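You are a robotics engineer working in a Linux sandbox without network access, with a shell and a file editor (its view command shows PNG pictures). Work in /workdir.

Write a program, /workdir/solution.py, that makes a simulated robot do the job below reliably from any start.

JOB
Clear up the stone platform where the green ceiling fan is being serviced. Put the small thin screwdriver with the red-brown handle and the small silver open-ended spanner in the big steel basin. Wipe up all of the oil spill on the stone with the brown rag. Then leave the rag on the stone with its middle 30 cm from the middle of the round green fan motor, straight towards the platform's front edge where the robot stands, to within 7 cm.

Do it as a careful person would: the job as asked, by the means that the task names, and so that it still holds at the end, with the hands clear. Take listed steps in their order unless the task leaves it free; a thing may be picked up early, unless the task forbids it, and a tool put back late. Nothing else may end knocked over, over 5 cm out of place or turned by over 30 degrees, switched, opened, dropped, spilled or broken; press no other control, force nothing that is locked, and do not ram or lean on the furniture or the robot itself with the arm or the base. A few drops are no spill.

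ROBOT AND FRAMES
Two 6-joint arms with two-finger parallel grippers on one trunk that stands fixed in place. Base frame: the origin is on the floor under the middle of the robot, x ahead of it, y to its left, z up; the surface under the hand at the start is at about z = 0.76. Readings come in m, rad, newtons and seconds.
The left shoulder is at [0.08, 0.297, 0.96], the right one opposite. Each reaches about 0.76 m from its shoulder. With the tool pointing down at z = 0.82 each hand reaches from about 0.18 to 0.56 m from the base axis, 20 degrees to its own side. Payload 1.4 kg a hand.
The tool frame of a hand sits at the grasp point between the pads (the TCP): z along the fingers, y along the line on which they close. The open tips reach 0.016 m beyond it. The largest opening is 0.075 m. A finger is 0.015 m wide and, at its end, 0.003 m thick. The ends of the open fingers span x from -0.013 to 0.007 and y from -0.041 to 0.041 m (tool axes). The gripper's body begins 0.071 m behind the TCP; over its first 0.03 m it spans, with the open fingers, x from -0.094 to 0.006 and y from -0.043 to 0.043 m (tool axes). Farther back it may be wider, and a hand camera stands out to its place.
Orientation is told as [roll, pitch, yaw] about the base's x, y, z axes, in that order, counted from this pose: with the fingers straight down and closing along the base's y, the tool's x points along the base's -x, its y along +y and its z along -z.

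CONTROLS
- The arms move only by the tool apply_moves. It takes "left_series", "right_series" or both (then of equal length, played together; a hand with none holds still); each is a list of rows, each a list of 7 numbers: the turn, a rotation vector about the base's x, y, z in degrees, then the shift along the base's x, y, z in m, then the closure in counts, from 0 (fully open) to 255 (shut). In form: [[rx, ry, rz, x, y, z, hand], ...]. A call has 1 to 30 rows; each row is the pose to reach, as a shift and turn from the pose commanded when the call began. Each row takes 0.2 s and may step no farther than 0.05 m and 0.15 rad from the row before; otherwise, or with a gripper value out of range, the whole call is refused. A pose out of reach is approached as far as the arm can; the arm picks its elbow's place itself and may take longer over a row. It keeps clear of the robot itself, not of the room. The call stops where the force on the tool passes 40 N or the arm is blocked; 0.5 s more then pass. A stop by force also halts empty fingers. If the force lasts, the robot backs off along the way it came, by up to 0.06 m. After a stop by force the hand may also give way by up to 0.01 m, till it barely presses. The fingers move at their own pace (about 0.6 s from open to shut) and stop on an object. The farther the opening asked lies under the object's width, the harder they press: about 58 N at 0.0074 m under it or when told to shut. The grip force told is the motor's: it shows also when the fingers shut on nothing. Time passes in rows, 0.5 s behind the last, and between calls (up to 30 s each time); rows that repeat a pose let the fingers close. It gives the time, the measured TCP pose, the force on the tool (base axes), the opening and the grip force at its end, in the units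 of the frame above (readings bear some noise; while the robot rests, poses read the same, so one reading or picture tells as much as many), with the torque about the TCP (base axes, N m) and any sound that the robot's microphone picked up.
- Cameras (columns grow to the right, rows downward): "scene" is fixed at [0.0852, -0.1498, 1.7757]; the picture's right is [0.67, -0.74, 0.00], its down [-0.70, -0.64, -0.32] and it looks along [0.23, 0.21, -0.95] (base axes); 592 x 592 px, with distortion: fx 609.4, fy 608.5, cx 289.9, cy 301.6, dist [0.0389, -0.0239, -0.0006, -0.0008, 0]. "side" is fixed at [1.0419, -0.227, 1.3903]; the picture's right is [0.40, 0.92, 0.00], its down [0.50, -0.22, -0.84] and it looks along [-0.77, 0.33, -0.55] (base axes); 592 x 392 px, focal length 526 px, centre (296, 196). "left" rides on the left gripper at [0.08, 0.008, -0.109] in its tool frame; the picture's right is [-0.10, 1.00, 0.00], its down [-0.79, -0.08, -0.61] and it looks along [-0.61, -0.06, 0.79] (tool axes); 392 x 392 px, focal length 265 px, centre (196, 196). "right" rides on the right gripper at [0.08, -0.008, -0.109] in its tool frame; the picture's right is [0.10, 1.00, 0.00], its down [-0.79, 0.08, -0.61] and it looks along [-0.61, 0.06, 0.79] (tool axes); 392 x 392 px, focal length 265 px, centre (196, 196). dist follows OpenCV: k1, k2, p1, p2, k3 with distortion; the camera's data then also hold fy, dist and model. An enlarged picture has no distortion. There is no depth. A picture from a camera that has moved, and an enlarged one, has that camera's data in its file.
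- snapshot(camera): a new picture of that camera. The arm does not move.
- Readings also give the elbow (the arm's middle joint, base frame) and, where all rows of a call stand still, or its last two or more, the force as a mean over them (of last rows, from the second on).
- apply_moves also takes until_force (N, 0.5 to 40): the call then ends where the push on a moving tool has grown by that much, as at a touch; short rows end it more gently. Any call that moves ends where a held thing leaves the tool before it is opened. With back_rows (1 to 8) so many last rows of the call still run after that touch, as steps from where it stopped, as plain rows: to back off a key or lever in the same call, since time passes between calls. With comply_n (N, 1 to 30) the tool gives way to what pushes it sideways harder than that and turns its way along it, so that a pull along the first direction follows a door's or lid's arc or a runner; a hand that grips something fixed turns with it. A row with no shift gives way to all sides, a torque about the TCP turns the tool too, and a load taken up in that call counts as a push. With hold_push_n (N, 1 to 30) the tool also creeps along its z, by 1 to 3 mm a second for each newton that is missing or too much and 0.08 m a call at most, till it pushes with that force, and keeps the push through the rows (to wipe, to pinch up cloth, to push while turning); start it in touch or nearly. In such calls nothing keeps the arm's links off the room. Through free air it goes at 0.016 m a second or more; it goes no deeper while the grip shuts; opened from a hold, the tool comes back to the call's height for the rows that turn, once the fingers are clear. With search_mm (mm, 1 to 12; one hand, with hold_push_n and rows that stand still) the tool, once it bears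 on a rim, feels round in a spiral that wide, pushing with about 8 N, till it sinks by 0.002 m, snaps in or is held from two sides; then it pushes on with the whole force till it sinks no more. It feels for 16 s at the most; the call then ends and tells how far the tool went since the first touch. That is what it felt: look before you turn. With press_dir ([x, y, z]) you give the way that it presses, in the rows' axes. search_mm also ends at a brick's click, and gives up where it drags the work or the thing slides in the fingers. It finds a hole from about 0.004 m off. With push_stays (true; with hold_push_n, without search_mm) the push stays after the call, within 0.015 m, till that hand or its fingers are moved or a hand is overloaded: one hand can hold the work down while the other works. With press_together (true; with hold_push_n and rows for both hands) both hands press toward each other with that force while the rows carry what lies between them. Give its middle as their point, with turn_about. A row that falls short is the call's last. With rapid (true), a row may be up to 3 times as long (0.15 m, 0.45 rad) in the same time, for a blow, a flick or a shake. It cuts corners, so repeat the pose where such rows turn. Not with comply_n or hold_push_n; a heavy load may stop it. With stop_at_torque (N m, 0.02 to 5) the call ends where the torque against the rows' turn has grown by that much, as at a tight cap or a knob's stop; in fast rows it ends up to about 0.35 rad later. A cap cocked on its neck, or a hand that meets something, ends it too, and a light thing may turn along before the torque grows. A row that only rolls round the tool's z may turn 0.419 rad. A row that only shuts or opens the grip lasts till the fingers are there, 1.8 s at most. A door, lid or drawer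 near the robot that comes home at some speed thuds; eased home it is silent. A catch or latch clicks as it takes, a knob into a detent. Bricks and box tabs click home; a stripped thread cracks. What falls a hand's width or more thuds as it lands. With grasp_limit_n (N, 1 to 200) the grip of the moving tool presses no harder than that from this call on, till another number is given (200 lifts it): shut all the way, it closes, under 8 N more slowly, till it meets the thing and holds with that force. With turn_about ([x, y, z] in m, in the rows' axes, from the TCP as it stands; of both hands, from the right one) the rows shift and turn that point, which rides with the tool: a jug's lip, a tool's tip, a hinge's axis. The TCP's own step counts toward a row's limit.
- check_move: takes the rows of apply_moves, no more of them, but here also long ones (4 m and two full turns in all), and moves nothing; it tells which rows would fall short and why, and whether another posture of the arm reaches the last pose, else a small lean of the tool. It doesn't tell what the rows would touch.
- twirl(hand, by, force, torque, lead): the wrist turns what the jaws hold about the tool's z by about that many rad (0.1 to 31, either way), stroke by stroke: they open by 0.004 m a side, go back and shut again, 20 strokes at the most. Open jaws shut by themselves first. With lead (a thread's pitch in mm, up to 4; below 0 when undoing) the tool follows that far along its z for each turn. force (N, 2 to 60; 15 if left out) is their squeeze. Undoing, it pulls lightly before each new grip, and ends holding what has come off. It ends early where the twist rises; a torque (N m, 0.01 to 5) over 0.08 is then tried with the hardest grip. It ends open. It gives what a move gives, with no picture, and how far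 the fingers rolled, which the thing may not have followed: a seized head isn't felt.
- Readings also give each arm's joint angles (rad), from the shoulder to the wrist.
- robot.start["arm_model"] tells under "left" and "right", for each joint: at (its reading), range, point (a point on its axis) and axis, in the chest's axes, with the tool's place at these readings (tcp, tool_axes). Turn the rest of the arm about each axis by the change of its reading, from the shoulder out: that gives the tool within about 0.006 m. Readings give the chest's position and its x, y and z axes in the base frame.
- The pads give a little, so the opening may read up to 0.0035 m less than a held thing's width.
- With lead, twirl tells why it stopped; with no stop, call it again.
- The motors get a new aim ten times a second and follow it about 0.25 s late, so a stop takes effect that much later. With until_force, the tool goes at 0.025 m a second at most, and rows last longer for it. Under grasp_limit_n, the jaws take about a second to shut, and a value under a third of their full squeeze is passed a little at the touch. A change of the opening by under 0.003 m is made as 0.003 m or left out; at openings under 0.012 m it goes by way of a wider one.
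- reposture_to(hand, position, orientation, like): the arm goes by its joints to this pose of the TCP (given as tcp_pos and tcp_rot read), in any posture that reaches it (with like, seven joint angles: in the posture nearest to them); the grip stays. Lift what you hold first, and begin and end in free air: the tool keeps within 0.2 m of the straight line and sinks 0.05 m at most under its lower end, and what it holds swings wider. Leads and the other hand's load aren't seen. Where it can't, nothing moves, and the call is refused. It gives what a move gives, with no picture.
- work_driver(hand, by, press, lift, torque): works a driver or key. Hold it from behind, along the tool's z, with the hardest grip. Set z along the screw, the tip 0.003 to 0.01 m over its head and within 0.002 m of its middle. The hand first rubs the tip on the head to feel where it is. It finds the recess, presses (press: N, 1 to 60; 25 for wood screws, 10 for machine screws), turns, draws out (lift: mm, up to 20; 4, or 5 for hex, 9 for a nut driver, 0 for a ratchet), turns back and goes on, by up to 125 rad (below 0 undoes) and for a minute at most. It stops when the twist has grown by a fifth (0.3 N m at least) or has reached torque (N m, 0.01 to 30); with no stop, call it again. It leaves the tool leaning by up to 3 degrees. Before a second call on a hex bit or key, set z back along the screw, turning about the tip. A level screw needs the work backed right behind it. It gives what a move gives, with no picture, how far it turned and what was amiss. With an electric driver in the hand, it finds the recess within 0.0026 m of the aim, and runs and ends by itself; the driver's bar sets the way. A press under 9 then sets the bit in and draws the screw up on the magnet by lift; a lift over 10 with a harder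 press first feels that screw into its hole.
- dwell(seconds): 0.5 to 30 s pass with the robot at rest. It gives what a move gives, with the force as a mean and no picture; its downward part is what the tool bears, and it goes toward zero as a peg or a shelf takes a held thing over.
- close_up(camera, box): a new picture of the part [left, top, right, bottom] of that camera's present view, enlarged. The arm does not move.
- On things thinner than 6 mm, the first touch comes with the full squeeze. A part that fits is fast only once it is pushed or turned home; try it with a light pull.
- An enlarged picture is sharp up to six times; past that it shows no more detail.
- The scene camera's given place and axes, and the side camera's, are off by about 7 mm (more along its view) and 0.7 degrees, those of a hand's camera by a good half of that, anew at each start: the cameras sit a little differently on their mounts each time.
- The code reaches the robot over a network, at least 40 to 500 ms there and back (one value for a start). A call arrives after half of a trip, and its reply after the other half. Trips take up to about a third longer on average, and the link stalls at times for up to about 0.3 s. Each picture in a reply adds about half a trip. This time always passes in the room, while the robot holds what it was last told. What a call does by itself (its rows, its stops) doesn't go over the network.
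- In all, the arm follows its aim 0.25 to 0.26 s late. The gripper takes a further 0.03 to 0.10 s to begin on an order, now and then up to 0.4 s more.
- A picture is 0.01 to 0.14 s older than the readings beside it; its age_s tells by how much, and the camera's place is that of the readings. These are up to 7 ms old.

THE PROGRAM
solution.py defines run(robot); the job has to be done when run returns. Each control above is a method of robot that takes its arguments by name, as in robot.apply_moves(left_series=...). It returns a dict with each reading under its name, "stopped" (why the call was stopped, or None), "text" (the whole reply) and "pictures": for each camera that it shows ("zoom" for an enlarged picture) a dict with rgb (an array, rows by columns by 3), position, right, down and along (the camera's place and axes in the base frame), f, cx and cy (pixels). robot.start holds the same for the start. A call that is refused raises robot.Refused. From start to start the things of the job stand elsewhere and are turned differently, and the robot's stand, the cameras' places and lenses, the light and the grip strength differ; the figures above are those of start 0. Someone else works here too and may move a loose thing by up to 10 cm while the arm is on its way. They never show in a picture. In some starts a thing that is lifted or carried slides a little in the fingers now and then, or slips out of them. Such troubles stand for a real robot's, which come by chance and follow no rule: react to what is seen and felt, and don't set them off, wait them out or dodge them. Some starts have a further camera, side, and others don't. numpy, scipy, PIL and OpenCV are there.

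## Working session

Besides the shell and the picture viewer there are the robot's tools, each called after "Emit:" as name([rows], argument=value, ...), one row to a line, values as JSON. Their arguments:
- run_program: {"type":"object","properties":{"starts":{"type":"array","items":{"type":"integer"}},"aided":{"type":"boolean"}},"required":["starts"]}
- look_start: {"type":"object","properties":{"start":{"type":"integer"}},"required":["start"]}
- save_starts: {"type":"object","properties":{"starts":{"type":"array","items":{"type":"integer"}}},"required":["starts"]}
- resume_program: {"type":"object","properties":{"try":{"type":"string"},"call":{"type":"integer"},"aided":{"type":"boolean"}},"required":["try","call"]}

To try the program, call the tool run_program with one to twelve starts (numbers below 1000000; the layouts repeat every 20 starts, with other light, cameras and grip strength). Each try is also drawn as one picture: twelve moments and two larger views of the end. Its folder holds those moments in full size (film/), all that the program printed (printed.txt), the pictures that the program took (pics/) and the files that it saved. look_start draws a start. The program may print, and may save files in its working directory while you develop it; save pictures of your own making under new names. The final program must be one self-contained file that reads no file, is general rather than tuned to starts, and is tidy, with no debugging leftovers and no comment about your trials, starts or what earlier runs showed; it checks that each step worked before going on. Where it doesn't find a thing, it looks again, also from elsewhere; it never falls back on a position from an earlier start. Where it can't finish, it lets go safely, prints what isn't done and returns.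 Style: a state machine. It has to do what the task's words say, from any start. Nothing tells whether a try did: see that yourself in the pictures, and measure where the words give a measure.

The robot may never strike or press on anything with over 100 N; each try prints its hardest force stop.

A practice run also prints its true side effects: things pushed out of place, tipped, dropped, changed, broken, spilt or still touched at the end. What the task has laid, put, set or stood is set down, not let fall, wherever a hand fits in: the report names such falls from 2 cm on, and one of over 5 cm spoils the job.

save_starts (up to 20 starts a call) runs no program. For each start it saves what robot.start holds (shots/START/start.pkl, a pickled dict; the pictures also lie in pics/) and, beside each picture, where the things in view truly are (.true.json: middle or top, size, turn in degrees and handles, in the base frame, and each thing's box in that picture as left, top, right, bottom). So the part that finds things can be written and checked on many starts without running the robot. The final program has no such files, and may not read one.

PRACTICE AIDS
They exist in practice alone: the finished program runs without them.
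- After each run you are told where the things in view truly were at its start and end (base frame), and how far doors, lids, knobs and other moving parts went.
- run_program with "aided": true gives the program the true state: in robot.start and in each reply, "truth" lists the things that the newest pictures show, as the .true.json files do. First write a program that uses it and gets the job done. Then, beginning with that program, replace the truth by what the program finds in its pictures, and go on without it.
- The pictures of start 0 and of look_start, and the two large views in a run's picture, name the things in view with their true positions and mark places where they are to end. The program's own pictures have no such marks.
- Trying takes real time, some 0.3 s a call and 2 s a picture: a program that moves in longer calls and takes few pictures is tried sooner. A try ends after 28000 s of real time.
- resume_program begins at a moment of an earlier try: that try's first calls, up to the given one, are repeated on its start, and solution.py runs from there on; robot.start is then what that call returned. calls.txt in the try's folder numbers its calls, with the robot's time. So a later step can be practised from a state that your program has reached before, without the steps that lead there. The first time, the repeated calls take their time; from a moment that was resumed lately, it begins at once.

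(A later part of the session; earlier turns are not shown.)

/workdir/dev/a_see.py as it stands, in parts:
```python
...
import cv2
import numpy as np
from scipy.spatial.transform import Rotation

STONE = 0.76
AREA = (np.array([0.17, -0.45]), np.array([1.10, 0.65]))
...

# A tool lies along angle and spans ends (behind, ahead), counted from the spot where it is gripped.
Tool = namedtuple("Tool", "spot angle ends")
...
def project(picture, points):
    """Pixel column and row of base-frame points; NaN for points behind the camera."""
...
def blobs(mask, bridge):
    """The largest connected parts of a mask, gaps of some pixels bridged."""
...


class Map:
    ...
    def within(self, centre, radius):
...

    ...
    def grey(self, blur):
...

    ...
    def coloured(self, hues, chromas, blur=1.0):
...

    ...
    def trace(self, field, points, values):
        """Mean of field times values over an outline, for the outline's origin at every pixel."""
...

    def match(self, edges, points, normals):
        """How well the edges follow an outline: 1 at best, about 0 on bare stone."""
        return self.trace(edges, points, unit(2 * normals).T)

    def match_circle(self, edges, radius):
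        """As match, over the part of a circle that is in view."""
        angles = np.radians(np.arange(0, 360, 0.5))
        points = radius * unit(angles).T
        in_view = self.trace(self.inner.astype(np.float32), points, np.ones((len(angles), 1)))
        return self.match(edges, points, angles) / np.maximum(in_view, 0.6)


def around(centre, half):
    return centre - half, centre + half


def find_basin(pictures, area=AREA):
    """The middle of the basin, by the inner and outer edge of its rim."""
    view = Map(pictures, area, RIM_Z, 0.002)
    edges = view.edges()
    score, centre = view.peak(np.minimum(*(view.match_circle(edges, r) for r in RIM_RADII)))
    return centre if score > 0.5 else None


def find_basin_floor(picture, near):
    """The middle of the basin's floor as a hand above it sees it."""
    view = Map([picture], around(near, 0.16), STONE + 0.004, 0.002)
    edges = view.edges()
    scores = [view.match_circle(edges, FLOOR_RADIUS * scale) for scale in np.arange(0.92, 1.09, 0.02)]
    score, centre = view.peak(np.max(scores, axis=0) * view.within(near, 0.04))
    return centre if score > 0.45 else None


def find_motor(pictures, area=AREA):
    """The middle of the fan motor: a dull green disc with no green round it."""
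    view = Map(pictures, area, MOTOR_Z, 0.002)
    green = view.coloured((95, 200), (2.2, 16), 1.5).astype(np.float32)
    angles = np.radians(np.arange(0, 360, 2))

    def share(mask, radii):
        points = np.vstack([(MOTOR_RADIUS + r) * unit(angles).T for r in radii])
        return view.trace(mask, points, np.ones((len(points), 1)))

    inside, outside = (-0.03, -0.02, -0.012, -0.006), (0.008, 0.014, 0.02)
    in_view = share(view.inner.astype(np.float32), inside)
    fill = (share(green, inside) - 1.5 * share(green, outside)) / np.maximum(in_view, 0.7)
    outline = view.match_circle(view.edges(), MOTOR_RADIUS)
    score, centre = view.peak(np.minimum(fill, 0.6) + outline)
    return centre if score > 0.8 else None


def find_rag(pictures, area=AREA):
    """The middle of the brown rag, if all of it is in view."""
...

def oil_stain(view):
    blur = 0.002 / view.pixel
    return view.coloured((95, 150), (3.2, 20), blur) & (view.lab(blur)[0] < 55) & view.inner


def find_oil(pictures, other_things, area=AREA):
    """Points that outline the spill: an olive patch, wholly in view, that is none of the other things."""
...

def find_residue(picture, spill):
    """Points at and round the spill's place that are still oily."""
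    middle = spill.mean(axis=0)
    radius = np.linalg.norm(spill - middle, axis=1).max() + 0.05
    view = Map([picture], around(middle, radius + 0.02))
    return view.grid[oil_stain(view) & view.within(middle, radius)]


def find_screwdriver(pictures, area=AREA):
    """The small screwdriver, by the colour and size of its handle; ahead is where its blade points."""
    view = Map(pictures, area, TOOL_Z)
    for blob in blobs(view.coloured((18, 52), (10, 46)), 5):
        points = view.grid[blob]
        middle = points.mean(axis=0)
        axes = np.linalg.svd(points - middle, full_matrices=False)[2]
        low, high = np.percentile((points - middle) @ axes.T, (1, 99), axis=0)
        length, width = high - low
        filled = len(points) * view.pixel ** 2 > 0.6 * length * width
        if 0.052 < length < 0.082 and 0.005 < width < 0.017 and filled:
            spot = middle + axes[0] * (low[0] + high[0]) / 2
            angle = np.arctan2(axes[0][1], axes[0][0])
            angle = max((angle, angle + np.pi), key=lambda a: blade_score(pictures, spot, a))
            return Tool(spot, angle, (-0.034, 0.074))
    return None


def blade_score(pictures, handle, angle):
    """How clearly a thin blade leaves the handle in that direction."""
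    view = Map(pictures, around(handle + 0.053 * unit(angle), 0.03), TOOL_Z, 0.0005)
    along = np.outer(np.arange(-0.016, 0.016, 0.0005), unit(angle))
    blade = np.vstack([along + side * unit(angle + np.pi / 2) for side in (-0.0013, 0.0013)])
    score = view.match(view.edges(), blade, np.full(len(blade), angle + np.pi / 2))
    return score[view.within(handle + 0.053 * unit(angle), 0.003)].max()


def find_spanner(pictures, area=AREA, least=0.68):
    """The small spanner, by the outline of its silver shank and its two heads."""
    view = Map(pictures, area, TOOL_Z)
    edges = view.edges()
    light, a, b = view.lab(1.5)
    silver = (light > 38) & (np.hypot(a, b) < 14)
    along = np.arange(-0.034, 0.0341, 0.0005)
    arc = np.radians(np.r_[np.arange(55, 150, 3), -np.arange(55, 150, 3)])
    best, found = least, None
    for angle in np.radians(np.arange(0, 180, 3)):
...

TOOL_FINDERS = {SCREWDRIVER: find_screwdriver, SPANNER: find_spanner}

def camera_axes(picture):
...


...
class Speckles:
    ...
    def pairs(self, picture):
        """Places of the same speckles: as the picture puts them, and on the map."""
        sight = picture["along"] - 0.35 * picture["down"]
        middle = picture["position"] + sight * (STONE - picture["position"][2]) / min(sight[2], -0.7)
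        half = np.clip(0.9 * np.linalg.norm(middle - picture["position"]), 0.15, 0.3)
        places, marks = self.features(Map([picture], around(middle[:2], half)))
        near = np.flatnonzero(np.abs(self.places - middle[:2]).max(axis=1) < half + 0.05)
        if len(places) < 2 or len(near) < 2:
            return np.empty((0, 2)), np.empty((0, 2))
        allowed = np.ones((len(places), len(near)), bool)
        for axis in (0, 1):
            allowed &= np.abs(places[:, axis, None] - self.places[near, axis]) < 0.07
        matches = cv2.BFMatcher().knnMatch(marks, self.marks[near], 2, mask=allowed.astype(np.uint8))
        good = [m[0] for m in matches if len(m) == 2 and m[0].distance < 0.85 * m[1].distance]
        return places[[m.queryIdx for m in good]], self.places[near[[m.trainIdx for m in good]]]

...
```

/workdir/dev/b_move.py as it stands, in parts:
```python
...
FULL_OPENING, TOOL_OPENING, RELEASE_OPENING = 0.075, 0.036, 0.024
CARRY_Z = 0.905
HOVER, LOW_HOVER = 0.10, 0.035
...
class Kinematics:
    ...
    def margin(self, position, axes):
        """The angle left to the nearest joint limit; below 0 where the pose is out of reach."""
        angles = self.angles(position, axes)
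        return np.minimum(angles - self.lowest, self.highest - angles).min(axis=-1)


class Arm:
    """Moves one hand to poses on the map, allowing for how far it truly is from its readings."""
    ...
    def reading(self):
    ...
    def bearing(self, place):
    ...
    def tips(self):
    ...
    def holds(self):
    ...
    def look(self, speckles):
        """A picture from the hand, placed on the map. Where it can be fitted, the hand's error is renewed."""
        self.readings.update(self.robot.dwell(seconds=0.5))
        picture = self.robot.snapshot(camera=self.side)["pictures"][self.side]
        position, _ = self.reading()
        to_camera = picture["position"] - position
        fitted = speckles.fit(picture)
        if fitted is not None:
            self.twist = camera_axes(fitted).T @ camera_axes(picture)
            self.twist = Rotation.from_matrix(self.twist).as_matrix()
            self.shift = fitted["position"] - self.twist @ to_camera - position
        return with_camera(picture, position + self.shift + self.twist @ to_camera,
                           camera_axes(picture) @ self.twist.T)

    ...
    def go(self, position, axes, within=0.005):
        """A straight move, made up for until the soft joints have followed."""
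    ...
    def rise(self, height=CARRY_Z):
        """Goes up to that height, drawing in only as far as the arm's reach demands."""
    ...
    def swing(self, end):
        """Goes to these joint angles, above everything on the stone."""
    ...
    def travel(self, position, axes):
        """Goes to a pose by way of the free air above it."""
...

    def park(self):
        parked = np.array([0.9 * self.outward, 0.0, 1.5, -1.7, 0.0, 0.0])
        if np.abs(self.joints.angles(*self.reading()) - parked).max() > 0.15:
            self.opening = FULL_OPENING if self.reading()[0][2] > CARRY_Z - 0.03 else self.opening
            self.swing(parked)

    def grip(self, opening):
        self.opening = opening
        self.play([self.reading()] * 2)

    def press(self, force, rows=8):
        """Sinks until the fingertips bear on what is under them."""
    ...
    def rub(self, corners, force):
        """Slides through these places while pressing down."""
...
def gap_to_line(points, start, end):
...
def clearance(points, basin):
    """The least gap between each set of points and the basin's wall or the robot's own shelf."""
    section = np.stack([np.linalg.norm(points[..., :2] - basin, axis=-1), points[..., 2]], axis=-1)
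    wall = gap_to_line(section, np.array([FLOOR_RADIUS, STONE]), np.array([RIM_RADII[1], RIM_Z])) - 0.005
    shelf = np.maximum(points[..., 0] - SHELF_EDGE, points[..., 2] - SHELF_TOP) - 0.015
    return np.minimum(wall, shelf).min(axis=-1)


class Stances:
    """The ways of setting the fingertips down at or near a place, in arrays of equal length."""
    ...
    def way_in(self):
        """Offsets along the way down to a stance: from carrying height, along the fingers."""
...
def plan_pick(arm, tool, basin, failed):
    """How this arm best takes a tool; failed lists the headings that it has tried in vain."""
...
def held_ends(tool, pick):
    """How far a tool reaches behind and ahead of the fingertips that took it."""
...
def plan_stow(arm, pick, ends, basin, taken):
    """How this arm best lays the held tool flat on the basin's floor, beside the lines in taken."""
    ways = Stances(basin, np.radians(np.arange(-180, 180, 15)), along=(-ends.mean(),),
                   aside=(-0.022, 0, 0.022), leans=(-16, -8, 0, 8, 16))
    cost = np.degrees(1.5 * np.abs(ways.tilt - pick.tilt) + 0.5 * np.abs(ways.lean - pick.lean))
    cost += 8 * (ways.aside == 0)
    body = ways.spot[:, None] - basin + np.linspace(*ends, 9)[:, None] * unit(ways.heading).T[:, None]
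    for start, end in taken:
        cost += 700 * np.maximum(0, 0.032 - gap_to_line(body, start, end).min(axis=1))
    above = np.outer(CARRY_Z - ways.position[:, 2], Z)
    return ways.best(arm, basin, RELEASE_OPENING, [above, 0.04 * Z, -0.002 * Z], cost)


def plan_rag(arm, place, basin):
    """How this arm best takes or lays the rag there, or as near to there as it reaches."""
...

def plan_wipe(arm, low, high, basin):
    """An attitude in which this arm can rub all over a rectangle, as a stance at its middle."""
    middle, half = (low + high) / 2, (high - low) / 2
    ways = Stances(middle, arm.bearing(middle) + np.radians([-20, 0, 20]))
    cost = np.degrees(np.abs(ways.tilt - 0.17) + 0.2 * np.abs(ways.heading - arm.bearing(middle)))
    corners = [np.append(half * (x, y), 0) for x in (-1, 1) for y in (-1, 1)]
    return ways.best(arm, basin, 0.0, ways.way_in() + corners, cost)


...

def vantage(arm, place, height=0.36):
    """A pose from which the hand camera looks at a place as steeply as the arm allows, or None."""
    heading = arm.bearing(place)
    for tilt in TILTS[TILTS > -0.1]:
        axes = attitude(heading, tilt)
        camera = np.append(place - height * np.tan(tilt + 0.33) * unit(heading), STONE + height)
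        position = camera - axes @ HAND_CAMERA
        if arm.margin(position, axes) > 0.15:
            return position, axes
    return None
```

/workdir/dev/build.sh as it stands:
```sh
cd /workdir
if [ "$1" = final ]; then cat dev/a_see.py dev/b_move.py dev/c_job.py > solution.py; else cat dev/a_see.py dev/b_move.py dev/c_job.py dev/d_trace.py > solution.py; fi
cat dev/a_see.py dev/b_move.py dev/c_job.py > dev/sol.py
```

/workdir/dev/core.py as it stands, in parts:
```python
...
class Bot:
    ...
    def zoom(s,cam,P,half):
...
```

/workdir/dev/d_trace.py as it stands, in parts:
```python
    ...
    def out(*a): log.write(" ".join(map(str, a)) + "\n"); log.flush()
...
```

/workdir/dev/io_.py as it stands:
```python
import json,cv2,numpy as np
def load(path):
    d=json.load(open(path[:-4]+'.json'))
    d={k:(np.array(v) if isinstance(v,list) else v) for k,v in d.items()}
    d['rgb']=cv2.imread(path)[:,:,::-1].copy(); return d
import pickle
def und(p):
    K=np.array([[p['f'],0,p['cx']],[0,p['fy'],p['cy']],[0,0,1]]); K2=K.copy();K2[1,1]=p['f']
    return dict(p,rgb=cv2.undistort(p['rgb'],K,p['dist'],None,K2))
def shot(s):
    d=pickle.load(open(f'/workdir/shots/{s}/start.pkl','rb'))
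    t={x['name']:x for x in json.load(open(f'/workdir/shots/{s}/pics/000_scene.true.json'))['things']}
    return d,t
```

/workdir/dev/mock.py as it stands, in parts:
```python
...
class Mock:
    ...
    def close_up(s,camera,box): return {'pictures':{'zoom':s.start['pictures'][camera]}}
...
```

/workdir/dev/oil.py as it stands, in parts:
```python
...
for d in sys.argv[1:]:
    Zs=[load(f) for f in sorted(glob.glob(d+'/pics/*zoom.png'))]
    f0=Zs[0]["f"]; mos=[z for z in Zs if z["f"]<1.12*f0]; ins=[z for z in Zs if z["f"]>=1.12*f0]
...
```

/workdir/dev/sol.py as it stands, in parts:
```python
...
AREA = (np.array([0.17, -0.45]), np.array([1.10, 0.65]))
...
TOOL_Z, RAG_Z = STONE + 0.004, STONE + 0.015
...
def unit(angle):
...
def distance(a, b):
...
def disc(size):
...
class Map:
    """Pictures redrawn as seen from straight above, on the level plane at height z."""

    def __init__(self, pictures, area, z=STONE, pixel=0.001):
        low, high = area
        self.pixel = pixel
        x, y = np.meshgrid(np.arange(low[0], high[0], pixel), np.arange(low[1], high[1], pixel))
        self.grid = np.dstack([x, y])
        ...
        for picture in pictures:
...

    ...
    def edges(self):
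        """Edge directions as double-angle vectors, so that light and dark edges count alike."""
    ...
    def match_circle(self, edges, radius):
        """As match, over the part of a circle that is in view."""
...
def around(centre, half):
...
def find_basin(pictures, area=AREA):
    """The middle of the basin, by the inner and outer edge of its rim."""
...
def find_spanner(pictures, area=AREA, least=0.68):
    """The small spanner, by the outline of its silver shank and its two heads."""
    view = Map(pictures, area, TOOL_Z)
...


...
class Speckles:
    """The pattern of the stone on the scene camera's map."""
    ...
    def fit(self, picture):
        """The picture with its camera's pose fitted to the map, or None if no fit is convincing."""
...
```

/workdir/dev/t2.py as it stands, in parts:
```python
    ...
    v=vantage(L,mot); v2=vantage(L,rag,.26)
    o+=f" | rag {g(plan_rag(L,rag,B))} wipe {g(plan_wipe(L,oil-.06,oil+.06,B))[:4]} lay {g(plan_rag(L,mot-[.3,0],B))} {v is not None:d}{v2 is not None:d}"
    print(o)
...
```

View /workdir/dev/v.png

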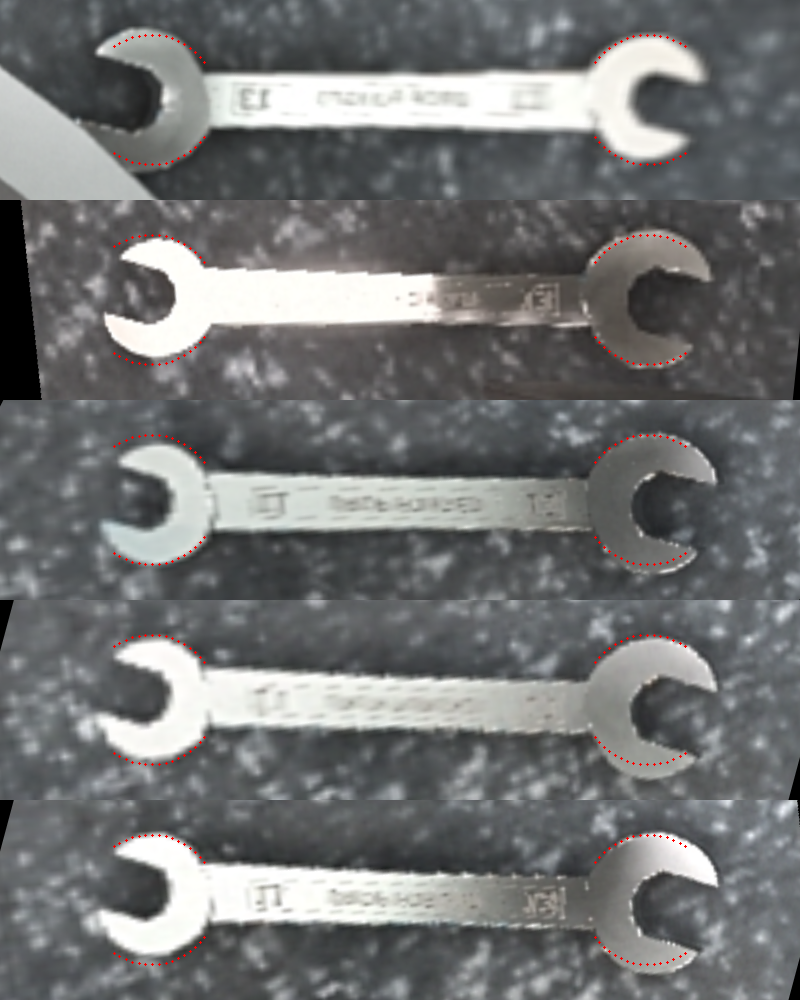

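```bash
cd /workdir; cat > dev/t.py <<'E'
import sys,glob,re,json,time; sys.path.insert(0,'/workdir/dev')
from sol import *
from io_ import *
import multiprocessing as mp
cv2.setNumThreads(1)
def follow(view,edges,start,end,half_width):
    angle=np.arctan2(*(end-start)[::-1]); aside=unit(angle+np.pi/2); line=np.linspace(start,end,60)
    best=-1
    for shift in (-0.001,-0.0005,0,0.0005,0.001):
        pts=np.vstack([line+(shift+s*half_width)*aside for s in (-1,1)])
        uv=((pts-view.grid[0,0])/view.pixel).astype(np.float32)
        e=cv2.remap(edges,uv[None],None,cv2.INTER_LINEAR)[0]
        best=max(best,-(e@unit(2*angle)).mean())
    return best
def cands(pictures,area):
    view = Map(pictures, area, TOOL_Z); edges = view.edges()
    ro = np.max([view.match_circle(edges, r) for r in (0.012, 0.013,0.014)],axis=0)
    pk=(ro>0.25)&(ro==cv2.dilate(ro,disc(7))); H=view.grid[pk]; m=ro[pk]
    D=np.linalg.norm(H[:,None]-H,axis=2); out=[]
    for i,j in np.argwhere(np.triu(np.abs(D-0.0994)<0.004)):
        w=H[j]-H[i]; s=follow(view,edges,H[i]+0.16*w,H[j]-0.16*w,0.0052)
        out.append((min(s,0.75*(m[i]+m[j])),s,m[i],m[j],(H[i]+H[j])/2))
    out.sort(key=lambda c:-c[0]); return out,len(H)
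def rep(pics,area,ref):
    c,n=cands(pics,area); f=lambda c: 'none' if not c else '%.2f (s%.2f h%.2f %.2f)'%c[0][:4]
    return f([x for x in c if distance(x[4],ref)<0.03])+' false '+f([x for x in c if distance(x[4],ref)>=0.03])
def job(a):
    d,idx=a
    if isinstance(d,int):
        s,t=shot(d); return f'{d} plain '+rep([und(s['pictures']['scene'])],AREA,t['small spanner']['centre']) if 'small spanner' in t else ''
    Zs=[load(f) for f in sorted(glob.glob(d+'/pics/*zoom.png'))]; sp=Speckles(Zs[:4]); ref=shot(int(d.split('start')[1])%20)[1]['small spanner']['centre']
    Hs=[f for f in sorted(glob.glob(d+'/pics/*.png')) if ('left' in f or 'right' in f) and '000_' not in f]
    t0=time.time(); o=[d[-2:]+' mosaic '+rep(Zs[:4],AREA,ref)+f' {time.time()-t0:.1f}s']
    b=find_basin(Zs[-4:]); o.append('   basin '+rep(Zs[-4:],around(b,0.13),b))
    for i in idx:
        p=load(Hs[i]); q=sp.fit(p) or p
        o.append('   hand '+rep([q],around(np.array(ref[:2]),0.18),ref))
    return '\n'.join(o)
J=[(f'/workdir/runs/006_start{s}',(8,)) for s in (28,33,34,36,38,39)]+[('/workdir/runs/008_start0',(6,)),('/workdir/runs/008_start11',(6,)),('/workdir/runs/008_start19',(3,4))]+[(i,0) for i in range(40,52)]
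with mp.Pool() as P: print('\n'.join(P.map(job,J)))
E
python3 dev/t.py
```

```text
28 mosaic 0.99 (s0.99 h0.65 0.67) false 0.55 (s0.55 h0.30 0.46) 3.4s
   basin 0.85 (s0.95 h0.49 0.64) false 0.56 (s0.56 h0.42 0.32)
   hand 0.90 (s0.90 h0.71 0.73) false 0.46 (s0.46 h0.33 0.35)
33 mosaic 0.98 (s0.99 h0.60 0.71) false 0.63 (s0.63 h0.54 0.33) 3.9s
   basin 0.69 (s0.79 h0.39 0.53) false 0.48 (s0.48 h0.39 0.31)
   hand 0.92 (s0.92 h0.64 0.66) false 0.41 (s0.42 h0.26 0.28)
34 mosaic 0.95 (s0.99 h0.62 0.64) false 0.60 (s0.63 h0.37 0.43) 2.6s
   basin 0.88 (s0.97 h0.59 0.59) false 0.48 (s0.48 h0.32 0.32)
   hand 0.68 (s0.93 h0.62 0.28) false 0.53 (s0.53 h0.55 0.33)
36 mosaic 0.94 (s0.97 h0.61 0.65) false 0.60 (s0.60 h0.48 0.34) 5.6s
   basin 0.48 (s0.51 h0.30 0.34) false 0.51 (s0.51 h0.33 0.38)
   hand 0.99 (s0.99 h0.63 0.75) false 0.42 (s0.42 h0.26 0.30)
38 mosaic 0.98 (s0.99 h0.65 0.65) false 0.61 (s0.61 h0.45 0.39) 3.8s
   basin none false 0.49 (s0.50 h0.32 0.33)
   hand 0.99 (s0.99 h0.65 0.69) false 0.48 (s0.58 h0.34 0.30)
39 mosaic 0.98 (s0.98 h0.68 0.70) false 0.63 (s0.63 h0.39 0.55) 3.1s
   basin 0.75 (s0.75 h0.44 0.63) false 0.51 (s0.53 h0.39 0.28)
   hand 0.84 (s0.93 h0.59 0.54) false 0.33 (s0.33 h0.27 0.37)
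t0 mosaic 0.97 (s0.97 h0.63 0.67) false 0.60 (s0.60 h0.36 0.45) 4.2s
   basin 0.54 (s0.84 h0.41 0.31) false 0.56 (s0.70 h0.46 0.28)
   hand 0.94 (s0.94 h0.72 0.60) false 0.40 (s0.51 h0.25 0.28)
11 mosaic 0.98 (s0.99 h0.68 0.63) false 0.59 (s0.59 h0.46 0.37) 3.2s
   basin 0.61 (s0.61 h0.59 0.53) false 0.49 (s0.49 h0.41 0.28)
   hand 0.95 (s0.96 h0.70 0.58) false 0.38 (s0.38 h0.26 0.27)
19 mosaic 0.99 (s0.99 h0.65 0.75) false 0.62 (s0.72 h0.47 0.36) 2.2s
   basin 0.63 (s0.90 h0.49 0.36) false 0.55 (s0.55 h0.49 0.45)
   hand 0.88 (s0.98 h0.52 0.64) false 0.45 (s0.45 h0.35 0.40)
   hand 0.78 (s0.90 h0.56 0.48) false 0.39 (s0.48 h0.26 0.25)
40 plain 0.61 (s0.61 h0.38 0.59) false 0.63 (s0.75 h0.49 0.35)
41 plain 0.93 (s0.93 h0.61 0.65) false 0.61 (s0.67 h0.43 0.38)
42 plain 0.93 (s0.98 h0.62 0.62) false 0.62 (s0.62 h0.52 0.37)
43 plain 0.91 (s0.95 h0.60 0.60) false 0.59 (s0.59 h0.38 0.49)
44 plain 0.30 (s0.30 h0.30 0.37) false 0.52 (s0.52 h0.37 0.36)
45 plain 0.98 (s0.98 h0.65 0.68) false 0.58 (s0.64 h0.48 0.29)
46 plain 0.95 (s0.98 h0.71 0.55) false 0.66 (s0.81 h0.62 0.26)
47 plain 0.94 (s0.98 h0.61 0.65) false 0.51 (s0.59 h0.30 0.38)
48 plain 0.95 (s0.99 h0.65 0.61) false 0.59 (s0.59 h0.49 0.31)
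49 plain 0.88 (s0.96 h0.63 0.54) false 0.61 (s0.61 h0.37 0.51)
50 plain 0.92 (s0.97 h0.62 0.61) false 0.57 (s0.57 h0.46 0.33)
51 plain 0.96 (s0.98 h0.64 0.64) false 0.57 (s0.58 h0.36 0.40)
```

```bash
cd /workdir; python3 - <<'E'
s=open('dev/a_see.py').read()
i=s.index('def find_screwdriver'); j=s.index('TOOL_FINDERS')
s=s[:i]+'''def find_screwdriver(pictures, area=AREA):
    """The small screwdriver, by the colour and size of its handle; ahead is where its blade points."""
    view = Map(pictures, area, TOOL_Z)
    for blob in blobs(view.coloured(*HANDLE_COLOUR), 5):
        points = view.grid[blob]
        middle = points.mean(axis=0)
        axes = np.linalg.svd(points - middle, full_matrices=False)[2]
        low, high = np.percentile((points - middle) @ axes.T, (1, 99), axis=0)
        length, width = high - low
        filled = len(points) * view.pixel ** 2 > 0.6 * length * width
        if 0.052 < length < 0.082 and 0.005 < width < 0.017 and filled:
            spot, edges = middle + axes[0] * (low[0] + high[0]) / 2, view.edges()
            x, y = max((axes[0], -axes[0]),
                       key=lambda way: view.match_bar(edges, spot + 0.038 * way, spot + 0.07 * way, 0.003))
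            return Tool(spot, np.arctan2(y, x), SCREWDRIVER_ENDS)
    return None


def find_spanner(pictures, area=AREA):
    """The small spanner: two round heads with a shank between. Near a known place less evidence will do."""
    view = Map(pictures, area, TOOL_Z)
    edges = view.edges()
    roundness = np.max([view.match_circle(edges, radius) for radius in SPANNER_HEAD_RADII], axis=0)
    peaks = (roundness > 0.25) & (roundness == cv2.dilate(roundness, disc(7)))
    heads, marks = view.grid[peaks], roundness[peaks]
    best, found = 0.74 if area is AREA else 0.6, None
    for i, j in np.argwhere(np.triu(np.abs(cdist(heads, heads) - SPANNER_SPAN) < 0.004)):
        middle, way, score = (heads[i] + heads[j]) / 2, heads[j] - heads[i], 0.75 * (marks[i] + marks[j])
        if score > best:
            score = min(score, view.match_bar(edges, middle - way / 3, middle + way / 3, SPANNER_WIDTH))
        if score > best:
            best, found = score, Tool(middle, np.arctan2(way[1], way[0]), SPANNER_ENDS)
    return found


'''+s[j:]
i=s.index('    def match(self'); j=s.index('def around')
s=s[:i]+'''    def match_circle(self, edges, radius):
        """How well the edges follow a circle round each pixel: 1 at best, about 0 on bare stone."""
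        angles = np.radians(np.arange(0, 360, 0.5))
        points = radius * unit(angles).T
        return self.trace(edges, points, unit(2 * angles).T) / np.maximum(self.share(self.inner, points), 0.6)

    def match_bar(self, edges, start, end, width):
        """How well the edges follow both sides of a straight bar."""
        angle = np.arctan2(*(end - start)[::-1])
        line, aside = np.linspace(start, end, 60), unit(angle + np.pi / 2)
        scores = []
        for shift in np.arange(-0.0015, 0.0016, 0.0005):
            sides = np.array([line + (shift + side * width / 2) * aside for side in (-1, 1)])
            cells = ((sides - self.grid[0, 0]) / self.pixel).astype(np.float32)
            scores.append(-np.mean(cv2.remap(edges, cells, None, cv2.INTER_LINEAR) @ unit(2 * angle)))
        return max(scores)


'''+s[j:]
s=s.replace('''    def match_circle(self''','''    def share(self, mask, points):
        return self.trace(mask.astype(np.float32), points, np.ones((len(points), 1)))

    def match_circle(self''',1)
i=s.index('    green = view.coloured((95, 200)'); j=s.index('    outline = view.match_circle(view.edges(), MOTOR')
s=s[:i]+'''    green = view.coloured(*MOTOR_COLOUR, 1.5)
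    circle = unit(np.radians(np.arange(0, 360, 2))).T
    inside, outside = (np.vstack([(MOTOR_RADIUS + step) * circle for step in steps])
                       for steps in ((-0.03, -0.02, -0.012, -0.006), (0.008, 0.014, 0.02)))
    fill = view.share(green, inside) - 1.5 * view.share(green, outside)
    fill /= np.maximum(view.share(view.inner, inside), 0.7)
'''+s[j:]
s=s.replace("view.coloured((95, 150), (3.2, 20), blur)","view.coloured(*OIL_COLOUR, blur)")
i=s.index('STONE = 0.76'); j=s.index('# A tool lies')
s=s[:i]+'''# Heights and sizes in metres, in the base frame.
STONE = 0.76
AREA = (np.array([0.17, -0.50]), np.array([1.10, 0.80]))
SHELF_EDGE, SHELF_TOP = 0.16, 0.866
RIM_Z, RIM_RADII = STONE + 0.075, (0.105, 0.114)
FLOOR_Z, FLOOR_RADIUS = STONE + 0.004, 0.083
MOTOR_Z, MOTOR_RADIUS = STONE + 0.035, 0.09
TOOL_Z, RAG_Z = STONE + 0.004, STONE + 0.015
SCREWDRIVER_ENDS, SPANNER_ENDS = (-0.034, 0.074), (-0.061, 0.061)
SPANNER_SPAN, SPANNER_WIDTH, SPANNER_HEAD_RADII = 0.0994, 0.0104, (0.012, 0.013, 0.014)
RAG_FROM_MOTOR = np.array([-0.30, 0.0])

# Colours as ranges of Lab hue (degrees) and chroma, with the stone balanced to grey.
HANDLE_COLOUR = (18, 52), (10, 46)
RAG_COLOUR = (48, 72), (14, 48)
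OIL_COLOUR = (95, 150), (3.2, 20)
MOTOR_COLOUR = (95, 200), (2.2, 16)

SCREWDRIVER, SPANNER, OIL, RAG = "screwdriver", "spanner", "oil", "rag"

'''+s[j:]
s=s.replace("import numpy as np\n","import numpy as np\nfrom scipy.spatial.distance import cdist\n")
s=s.replace("around(near, 0.16), STONE + 0.004, 0.002","around(near, 0.16), FLOOR_Z, 0.002")
s=s.replace('''def oil_stain(''','''def rag_covers(picture, spot):
    view = Map([picture], around(spot, 0.2), RAG_Z, 0.002)
    return view.coloured(*RAG_COLOUR)[view.within(spot, 0.025)].mean() > 0.4


def oil_stain(''')
s=s.replace('''        allowed = np.ones((len(places), len(near)), bool)
        for axis in (0, 1):
            allowed &= np.abs(places[:, axis, None] - self.places[near, axis]) < 0.07
''','''        allowed = cdist(places, self.places[near]) < 0.08
''')
open('dev/a_see.py','w').write(s)

s=open('dev/b_move.py').read()
i=s.index('def plan_wipe'); j=s.index('def vantage')
s=s[:i]+'''def wiping_path(oily, spacing=0.016, overshoot=0.045):
    """Back and forth over the oily points, then again crosswise. The overshoot makes up for the drag."""
    low, high = oily.min(axis=0), oily.max(axis=0)
    path = []
    for axis in (0, 1):
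        first, last = low[1 - axis] - spacing, high[1 - axis] + spacing
        lanes = np.linspace(first, last, int((last - first) / spacing) + 2)
        ends = [low[axis] - overshoot, high[axis] + overshoot]
        for lane in lanes:
            path += [(lane, end) if axis else (end, lane) for end in ends]
            ends.reverse()
    return np.array([*path, (low + high) / 2])


def plan_wipe(arm, path, basin):
    """A stance at the end of a path, in an attitude in which this arm can rub all along it."""
    middle = path[-1]
    ways = Stances(middle, arm.bearing(middle) + np.radians([-20, 0, 20]))
    cost = np.degrees(np.abs(ways.tilt - 0.17) + 0.2 * np.abs(ways.heading - arm.bearing(middle)))
    corners = [np.append(corner - middle, 0) for corner in cv2.convexHull(path.astype(np.float32))[:, 0]]
    return ways.best(arm, basin, 0.0, ways.way_in() + corners, cost)


'''+s[j:]
s=s.replace('''    """The least gap between each set of points and the basin's wall or the robot's own shelf."""
''','''    """The least gap between each set of points and the robot's own shelf or the basin's wall."""
    shelf = np.maximum(points[..., 0] - SHELF_EDGE, points[..., 2] - SHELF_TOP) - 0.015
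    if basin is None:
        return shelf.min(axis=-1)
''').replace('''    shelf = np.maximum(points[..., 0] - SHELF_EDGE, points[..., 2] - SHELF_TOP) - 0.015
    return np.minimum''','''    return np.minimum''')
s=s.replace('''            self.twist = camera_axes(fitted).T @ camera_axes(picture)
            self.twist = Rotation.from_matrix(self.twist).as_matrix()
''','''            self.twist = Rotation.from_matrix(camera_axes(fitted).T @ camera_axes(picture)).as_matrix()
''')
s=s.replace('''            self.opening = FULL_OPENING if self.reading()[0][2] > CARRY_Z - 0.03 else self.opening
''','')
s=s.replace('''    def park(self):''','''    def hover(self, stance):
        self.travel(stance.position - HOVER * stance.axes[:, 2], stance.axes)

    def touch_down(self, stance, height, force):
        self.go(stance.position + height * Z, stance.axes, 0.008)
        self.press(force, 10)

    def release(self, opening):
        self.grip(opening)
        self.rise()

    def park(self):''')
s=s.replace('''    cost = np.degrees(1.5 * np.abs(ways.tilt - pick.tilt) + 0.5 * np.abs(ways.lean - pick.lean))
    cost += 8 * (ways.aside == 0)''','''    slant = np.degrees(np.abs(ways.tilt - pick.tilt))
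    cost = slant + 0.03 * slant ** 2 + 0.5 * np.degrees(np.abs(ways.lean - pick.lean)) + 5 * (ways.aside == 0)''')
s=s.replace("cost += 700 * np.maximum(0, 0.032 - gap_to_line(body, start, end).min(axis=1))","cost += 300 * np.maximum(0, 0.03 - gap_to_line(body, start, end)).mean(axis=1)\n        cost += 500 * np.maximum(0, 0.03 - gap_to_line(ways.spot - basin, start, end))")
open('dev/b_move.py','w').write(s)
E
cat > dev/c_job.py <<'E'


# ---------------------------------------------------------------- the job

UNDONE = {SCREWDRIVER: "the screwdriver is not in the basin", SPANNER: "the spanner is not in the basin",
          OIL: "the oil is not all wiped up", RAG: "the rag does not lie 30 cm in front of the motor"}
MAX_TRIES, MAX_INTERRUPTIONS = 10, 20
LOOKOUTS = [np.array([x, y]) for x in (0.85, 0.58, 0.38) for y in (0.15, 0.5, -0.15)]


class Eyes:
    """Takes the pictures in which things are looked for."""

    def __init__(self, robot, arms):
        self.robot, self.arms = robot, arms
        self.scene = robot.start["pictures"]["scene"]
        self.size = np.array(self.scene["rgb"].shape[1::-1])
        self.overview = self.speckles = None

    def scene_part(self, low, high):
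        box = [int(value) for value in (*low, *high)]
        return self.robot.close_up(camera="scene", box=box)["pictures"]["zoom"]

    def mosaic(self):
        half = self.size // 2
        return [self.scene_part(half * corner, half * corner + half) for corner in ((0, 0), (0, 1), (1, 0), (1, 1))]

    def renew_overview(self):
        self.overview = self.mosaic()
        self.speckles = Speckles(self.overview)

    def through(self, arm):
        return arm.look(self.speckles)

    def look_at(self, place):
        """Pictures of a place: one from the nearest free hand, none if no hand can see it."""
        free = sorted((arm for arm in self.arms if not arm.holds()), key=lambda a: distance(a.joints.base, place))
        for arm in free:
            pose = vantage(arm, place)
            if pose is not None:
                make_room_for(arm, self.arms)
                arm.travel(*pose)
                return [self.through(arm)]
        return []

    def look_closely(self, place, radius):
        """An enlarged scene picture of a place, or a hand's picture where that camera doesn't cover it."""
        ring = np.insert(place + radius * unit(np.arange(8) * np.pi / 4).T, 2, STONE, axis=1)
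        pixels = np.column_stack(project(self.scene, ring))
        if not np.all((pixels > 0) & (pixels < self.size)):
            return self.look_at(place)
        half = min(np.ptp(pixels, axis=0).max(), self.size.min() / 2)
        middle = np.clip(pixels.mean(axis=0), half, self.size - half)
        return [self.scene_part(middle - half, middle + half)]

    def search(self, finder, *likely):
        """Looks for a thing in the overview, then with the hands: at the likely places, then all round."""
        found = finder(self.overview)
        for place in (*likely, *LOOKOUTS):
            if found is None and place is not None:
                found = finder(self.look_at(place))
        return found


def make_room_for(arm, arms):
    for other in arms:
        if other is not arm and not other.holds():
            other.park()


class Job:
    """The state machine: each state is a method that returns the next state, or None at the end."""

    def __init__(self, robot):
        self.robot = robot
        readings = dict(robot.start)
        self.arms = [Arm(robot, readings, side) for side in ("left", "right")]
        self.eyes = Eyes(robot, self.arms)
        self.done, self.given_up, self.tries = set(), set(), Counter()
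        self.basin = self.motor = self.rag = self.spill = self.oily = self.lost_at = None
        self.step = self.tool = self.arm = self.pick = None
        self.failed_picks, self.basin_contents = [], []

    def run(self):
        state, interruptions = self.survey, 0
        while state is not None:
            try:
                state = state()
            except (Interrupted, self.robot.Refused) as trouble:
                print(f"{state.__name__} was interrupted: {trouble}")
                interruptions += 1
                if interruptions > MAX_INTERRUPTIONS + 2:
                    break
                state = self.recover if interruptions < MAX_INTERRUPTIONS else self.abandon
        undone = [text for step, text in UNDONE.items() if step not in self.done]
        print("Not done: " + "; ".join(undone) + "." if undone else "The job is done.")

    def may_try(self):
        """Counts one more try at the present step, and gives the step up after too many."""
        self.tries[self.step] += 1
        if self.tries[self.step] > MAX_TRIES:
            self.given_up.add(self.step)
        return self.step not in self.given_up

    def survey(self):
        for arm in self.arms:
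            arm.park()
        self.eyes.renew_overview()
        self.basin = self.eyes.search(find_basin, self.basin)
        return self.check_oil if self.basin is None else self.check_tools

    # The tools

    def check_tools(self):
        """Turns to the first tool that lies outside the basin."""
        for name, finder in TOOL_FINDERS.items():
            if name in self.given_up:
                continue
            tool = finder(self.eyes.overview)
            if tool is None and name not in self.done:
                tool = (finder(self.eyes.look_at(self.basin), around(self.basin, 0.2))
                        or self.eyes.search(finder, self.lost_at))
            if tool is not None and distance(tool.spot, self.basin) > RIM_RADII[0]:
                self.done.discard(name)
                self.step, self.tool = name, tool
                return self.approach_tool
            (self.done if tool is not None or name in self.done else self.given_up).add(name)
        return self.check_oil

    def plan_tool(self, arm):
        """The cost of picking and stowing the tool with this arm, and the stance to pick it in."""
        pick = plan_pick(arm, self.tool, self.basin, [heading for a, heading in self.failed_picks if a is arm])
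        stow = pick and plan_stow(arm, pick, held_ends(self.tool, pick), self.basin, self.basin_contents)
        return (pick.cost + stow.cost, pick) if stow else (np.inf, None)

    def see_tool_again(self):
        """Looks through the hand; tells how far the tool's ends are from where they were, or None."""
        before = self.tool
        seen = TOOL_FINDERS[self.step]([self.eyes.through(self.arm)], around(before.spot, 0.18))
        if seen is None:
            return None
        self.tool = seen
        return distance(seen.spot, before.spot) + 0.06 * abs(np.sin(seen.angle - before.angle))

    def approach_tool(self):
        plans = {arm: self.plan_tool(arm) for arm in self.arms}
        self.arm = arm = min(self.arms, key=lambda a: plans[a][0])
        self.pick = plans[arm][1]
        if self.pick is None or not self.may_try():
            self.given_up.add(self.step)
            return self.survey
        make_room_for(arm, self.arms)
        arm.rise()
        arm.opening = TOOL_OPENING
        arm.hover(self.pick)
        moved = self.see_tool_again()
        if moved is None:
            return self.recover
        revised = self.plan_tool(arm)[1]
        if moved > 0.03 or revised is None or np.cos(revised.heading - self.pick.heading) < 0:
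            return self.approach_tool
        self.pick = revised
        return self.pick_tool

    def pick_tool(self):
        arm, pick, planned = self.arm, self.pick, self.tool.spot
        arm.go(pick.position - HOVER * pick.axes[:, 2], pick.axes, 0.012)
        arm.go(pick.position - LOW_HOVER * pick.axes[:, 2], pick.axes)
        if (self.see_tool_again() or 0) > 0.015:
            return self.approach_tool
        arm.go(pick.position + np.append(self.tool.spot - planned, 0.009), pick.axes, 0.002)
        arm.press(3)
        # Closing part way lets leaning fingertips sink further before they meet the flat tool.
        arm.grip(0.02)
        arm.press(4, 4)
        arm.grip(0)
        if not 0.004 < arm.width() < 0.016:
            arm.release(TOOL_OPENING)
            return self.recover
        arm.rise()
        return self.stow_tool

    def stow_tool(self):
        arm, ends = self.arm, held_ends(self.tool, self.pick)
        stow = plan_stow(arm, self.pick, ends, self.basin, self.basin_contents)
        if stow is None or not arm.holds():
            return self.recover
        arm.travel(np.append(stow.position[:2], CARRY_Z), stow.axes)
        floor = find_basin_floor(self.eyes.through(arm), self.basin)
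        if floor is None:
            return self.find_basin_again
        position = stow.position + np.append(floor - self.basin, FLOOR_Z - STONE)
        arm.go(np.append(position[:2], CARRY_Z), stow.axes, 0.008)
        arm.touch_down(stow._replace(position=position), 0.016, 3)
        if not arm.holds() or arm.tips()[2] > FLOOR_Z + 0.028:
            return self.recover
        arm.release(RELEASE_OPENING)
        self.basin_contents.append([stow.spot - self.basin + end * unit(stow.heading) for end in ends])
        self.done.add(self.step)
        self.failed_picks = []
        return self.survey

    def find_basin_again(self):
        """With the tool in hand, steps aside so that the scene camera sees where the basin is now."""
        self.arm.step_aside(0.45 * self.arm.outward)
        basin = find_basin(self.eyes.mosaic())
        if basin is None or not self.may_try():
            return self.recover
        self.basin = basin
        return self.stow_tool

    # The oil and the rag

    def check_oil(self):
        self.motor = self.eyes.search(find_motor, self.motor)
        if self.spill is None and OIL not in self.given_up:
            things = [thing for thing in (self.basin, self.motor) if thing is not None]
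            self.spill = self.oily = self.eyes.search(lambda pictures: find_oil(pictures, things))
            if self.spill is None:
                self.given_up.add(OIL)
        self.rag = self.eyes.search(find_rag, self.lost_at, self.rag)
        if self.rag is None or OIL in self.done | self.given_up:
            return self.check_rag
        self.step = OIL
        return self.grip_rag

    def check_rag(self):
        self.step = RAG
        if self.rag is None or self.motor is None:
            return self.finish
        miss = distance(self.rag, self.motor + RAG_FROM_MOTOR)
        if miss < min(0.03 + 0.008 * self.tries[RAG], 0.06):
            self.done.add(RAG)
        return self.finish if RAG in self.done | self.given_up else self.grip_rag

    def grip_rag(self):
        if not self.may_try():
            return self.check_rag
        places = self.rag, self.oily.mean(axis=0) if self.step == OIL else self.motor + RAG_FROM_MOTOR
        self.arm = arm = min(self.arms, key=lambda a: max(distance(a.joints.base, place) for place in places))
        make_room_for(arm, self.arms)
        arm.opening = FULL_OPENING
        for back in (HOVER, HOVER / 2):
            self.pick = pick = plan_rag(arm, self.rag, self.basin)
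            if pick is None:
                return self.survey
            (arm.travel if back == HOVER else arm.go)(pick.position - back * pick.axes[:, 2] + 0.02 * Z, pick.axes)
            if not rag_covers(self.eyes.through(arm), pick.spot):
                return self.survey
        arm.touch_down(pick, 0.025, 4)
        arm.grip(0)
        arm.rise()
        if not arm.holds():
            return self.recover
        return self.wipe if self.step == OIL else self.lay_rag

    def wipe(self):
        arm, path, force = self.arm, wiping_path(self.oily), min(5 + self.tries[OIL], 10)
        stance = plan_wipe(arm, path, self.basin)
        if stance is None:
            self.given_up.add(OIL)
            return self.lay_rag
        arm.hover(stance)
        arm.touch_down(stance, 0.025, force)
        arm.rub(path, force)
        arm.rise()
        return self.inspect

    def inspect(self):
        """Holds the rag aside, still above the stone, and looks for what is left of the oil."""
        arm, middle = self.arm, self.spill.mean(axis=0)
        arm.step_aside(arm.bearing(middle) + 0.7 * arm.outward)
        pictures = self.eyes.look_closely(middle, 0.06)
        if not pictures or not arm.holds():
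            return self.recover
        residue = find_residue(pictures, self.spill)
        if len(residue) == 0:
            self.done.add(OIL)
            return self.lay_rag
        self.oily = residue
        # After every second round the rag is laid down, to be gripped afresh.
        return self.wipe if self.tries[OIL] % 2 and self.may_try() else self.lay_rag

    def lay_rag(self):
        arm = self.arm
        stance = None if self.motor is None else plan_rag(arm, self.motor + RAG_FROM_MOTOR, self.basin)
        if stance is None:
            return self.recover
        arm.hover(stance)
        arm.go(stance.position + 0.012 * Z, stance.axes, 0.008)
        arm.release(FULL_OPENING)
        self.rag = stance.spot
        return self.survey

    # Trouble and the end

    def recover(self):
        """Notes the failed try, sets what is still held down where it was taken, and frees the hand."""
        arm, pick = self.arm, self.pick
        self.arm = None
        if arm is not None and pick is not None:
            self.lost_at = arm.tips()[:2]
            if self.step in TOOL_FINDERS:
                self.failed_picks.append((arm, pick.heading))
        for arm in self.arms:
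            if arm.holds():
                arm.hover(pick)
                arm.touch_down(pick, 0.02, 2)
            if arm.opening == 0:
                arm.release(TOOL_OPENING)
        return self.survey

    def abandon(self):
        """Sets down what is held right where the hands are."""
        for arm in self.arms:
            if arm.holds():
                for _ in range(3):
                    arm.press(2, 30)
                arm.release(TOOL_OPENING)
        return self.finish

    def finish(self):
        for arm in self.arms:
            arm.park()
        return None


def run(robot):
    Job(robot).run()
E
python3 - <<'E'
s=open('/workdir/dev/b_move.py').read()
s=s.replace('''    def grip(self, opening):''','''    def step_aside(self, azimuth):
        """Carries what the hand holds out of the scene camera's way, keeping it above the stone."""
        self.swing(np.array([azimuth, 0.55, 1.1, -2.0, 0.0, 0.0]))

    def grip(self, opening):''')
open('/workdir/dev/b_move.py','w').write(s)
s=open('/workdir/dev/a_see.py').read()
s=s.replace("def find_residue(picture, spill)","def find_residue(pictures, spill)").replace("view = Map([picture], around(middle, radius + 0.02))","view = Map(pictures, around(middle, radius + 0.02))")
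open('/workdir/dev/a_see.py','w').write(s)
E
sh dev/build.sh; cat >> solution.py <<'E'
_wp=wiping_path
def wiping_path(oily,_n=[0]):
    p=_wp(oily); _n[0]+=1
    return np.vstack([p[:2*(int((np.ptp(oily[:,1])+0.032)/0.016)+2)],p[-1:]]) if _n[0]==1 else p
E
cat > dev/t.py <<'E'
import sys,glob,re,json; sys.path.insert(0,'/workdir/dev')
from sol import *
from io_ import *
import multiprocessing as mp
cv2.setNumThreads(1)
print([f([]) for f in (find_basin,find_motor,find_rag,find_screwdriver,find_spanner)],find_oil([],[]))
def job(s):
    if s in (28,33,34,36,38,39):
        pics=[load(f) for f in sorted(glob.glob(f'/workdir/runs/006_start{s}/pics/*zoom.png'))[:4]]; d,t=shot(s%20)
    else:
        d,t=shot(s); pics=[und(d['pictures']['scene'])]
    t=dict(shot(s%20)[1],**t); t=dict(shot(40+s%20)[1],**t)
    c=lambda n: np.array(t[n]['centre'][:2])
    B=c('steel basin'); b=find_basin(pics); m=find_motor(pics); o=find_oil(pics,[x for x in (b,m) if x is not None]); sd=find_screwdriver(pics); sp=find_spanner(pics)
    bad=[]
    for n,p,ref in (('basin',b,B),('motor',m,B+[.503,.272]),('rag',find_rag(pics),c('brown rag')),('oil',None if o is None else o.mean(0),B+[.16,.38]),('sd',sd and sd.spot+0.02*unit(sd.angle),c('small screwdriver')),('sp',sp and sp.spot,c('small spanner'))):
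        if p is None: bad+=[] if n in('motor','rag') else [n+' none']
        elif distance(p,ref)>0.03: bad.append(f'{n} WRONG {(p-ref).round(3)}')
    return f'{s}: {bad}; ' if bad else ''
with mp.Pool() as P: print(''.join(P.map(job,[28,33,34,36,38,39]+list(range(20))+list(range(40,60)))))
E
python3 dev/t.py; sed -i 's/plan_wipe(L,oil-.06,oil+.06,B)/plan_wipe(L,wiping_path(np.array([oil-.035,oil+.035])),B)/' dev/t2.py; python3 dev/t2.py | cut -c1-175
```

```text
[None, None, None, None, None] None
1: ['oil none']; 19: ['sd none', 'sp none']; 40: ['sp none']; 44: ['sp none']; 55: ['sd WRONG [0.014 0.035]']; 
 0 |l c  0 h  86 t  0 l  0 a  0 > c  7 h-150 t  0 l  8 |l c  3 h   7 t  0 l  0 a  0 > c 29 h -90 t  8 l  0 | rag t 28 a  0 wipe t  8 lay t 16 a  0 11
 1 |r c 10 h 108 t  4 l  0 a  0 > c  4 h -60 t  4 l  8 |l c  1 h 286 t  0 l  0 a  0 > c 37 h-165 t  4 l  8 | rag t 32 a  0 wipe t  8 lay t 16 a  0 11
 2 |l c 28 h  18 t-20 l  0 a  0 > c117 h-150 t 12 l 16 |r c 28 h 297 t  0 l  5 a  0 > c 25 h  60 t  4 l  8 | rag t 36 a -5 wipe t  8 lay t 16 a  0 11
 3 |l c  0 h -47 t  0 l  0 a  0 > c 28 h  45 t  0 l-16 |l c 16 h 323 t 16 l  0 a  0 > c 45 h-120 t 12 l  8 | rag t 44 a-40 wipe t 24 lay t 20 a  0 11
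 4 |l c  0 h-100 t  0 l  0 a  0 > c 28 h-150 t  0 l 16 |l c 16 h 274 t 16 l  0 a  0 > c 45 h  15 t 12 l -8 | rag t 44 a-40 wipe t 24 lay t 20 a  0 11
 5 |l c  0 h  18 t  0 l  0 a  0 > c 41 h-120 t 12 l  8 |l c  6 h  21 t  4 l  0 a  0 > c 32 h-105 t  8 l  0 | rag t 32 a  0 wipe t  8 lay t 16 a  0 11
 6 |l c  3 h 103 t  0 l  0 a  0 > c  8 h  45 t  0 l -8 |l c  7 h  50 t  0 l  0 a  0 > c 33 h  15 t  8 l  0 | rag t 44 a-10 wipe t 24 lay t 16 a  0 11
 7 |l c 16 h -68 t 16 l  0 a  0 > c  5 h -30 t 16 l  0 |l c 29 h 283 t 28 l  0 a  0 > c 45 h -30 t 24 l  0 | rag t 44 a-10 wipe t 24 lay t 16 a  0 11
 8 |r c  6 h 138 t  0 l  0 a  0 > c  5 h -60 t  0 l  0 |r c 39 h  88 t  0 l  0 a 18 > c 43 h  75 t 12 l -8 | rag t 36 a -5 wipe t  8 lay t 16 a  0 11
 9 |l c  0 h 298 t  0 l  0 a  0 > c 49 h  30 t 12 l -8 |l c 20 h  -6 t 20 l  0 a  0 > c 44 h  30 t 12 l -8 | rag t 44 a-25 wipe t 24 lay t 20 a  0 11
10 |l c  0 h 315 t  0 l  0 a  0 > c 37 h  30 t 12 l -8 |l c 12 h 340 t 12 l  0 a  0 > c 27 h  15 t  8 l  0 | rag t 44 a-10 wipe t 24 lay t 16 a  0 11
11 |r c 18 h  38 t  8 l  0 a  0 > c 22 h  45 t 12 l  0 |l c 16 h 333 t 16 l  0 a  0 > c 67 h-135 t 16 l 16 | rag t 44 a-60 wipe t 28 lay t 24 a  0 11
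12 |l c  1 h  86 t  0 l  0 a  0 > c 49 h-120 t 12 l  8 |l c 12 h 327 t 12 l  0 a  0 > c 34 h-120 t 12 l  8 | rag t 44 a-60 wipe t 36 lay t 28 a  0 11
13 |l c  2 h 297 t  0 l  0 a  0 > c 76 h-135 t 12 l  8 |l c 39 h  84 t -4 l -5 a  0 > c 64 h  45 t  4 l-16 | rag t 44 a-40 wipe t 24 lay t 20 a  0 11
14 |r c 24 h  51 t 24 l  0 a  0 > c 34 h  45 t 12 l  0 |r c 49 h  57 t 12 l  0 a  0 > c 27 h  45 t  8 l  0 | rag t 44 a  0 wipe t 12 lay t 16 a  0 11
15 |r c  4 h  61 t  4 l  0 a  0 > c 28 h  45 t 12 l  0 |r c 19 h 154 t  0 l  0 a  0 > c 33 h  45 t  8 l  0 | rag t 36 a -5 wipe t  8 lay t 16 a  0 11
16 |l c  0 h  66 t  0 l  0 a  0 > c 18 h-150 t  0 l  8 |l c 38 h  79 t  0 l -5 a  0 > c 46 h  15 t  8 l  0 | rag t 44 a-25 wipe t 24 lay t 20 a  0 11
17 |l c 12 h -50 t  8 l  0 a  0 > c 11 h -15 t  8 l  0 |l c 43 h 252 t  0 l 10 a  0 > c 38 h-150 t  4 l  8 | rag t 44 a-25 wipe t 24 lay t 20 a  0 11
18 |r c 11 h 147 t  0 l  0 a  0 > c  5 h -60 t  0 l  0 |r c 93 h  61 t 20 l -5 a -9 > c 32 h 120 t  4 l -8 | rag t 44 a-40 wipe t 24 lay t 20 a  0 11
19 |l c 33 h  52 t-24 l  0 a 18 > c122 h -30 t 16 l  0 |l c  5 h 346 t  4 l  0 a  0 > c 29 h -45 t  8 l  0 | rag t 28 a  0 wipe t  8 lay t 16 a  0 11
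[array([0.41, 0.47, 0.9 ]), array([0.4 , 0.59, 0.92])]
[True, True, True, True, True, True, True, True, True]
```

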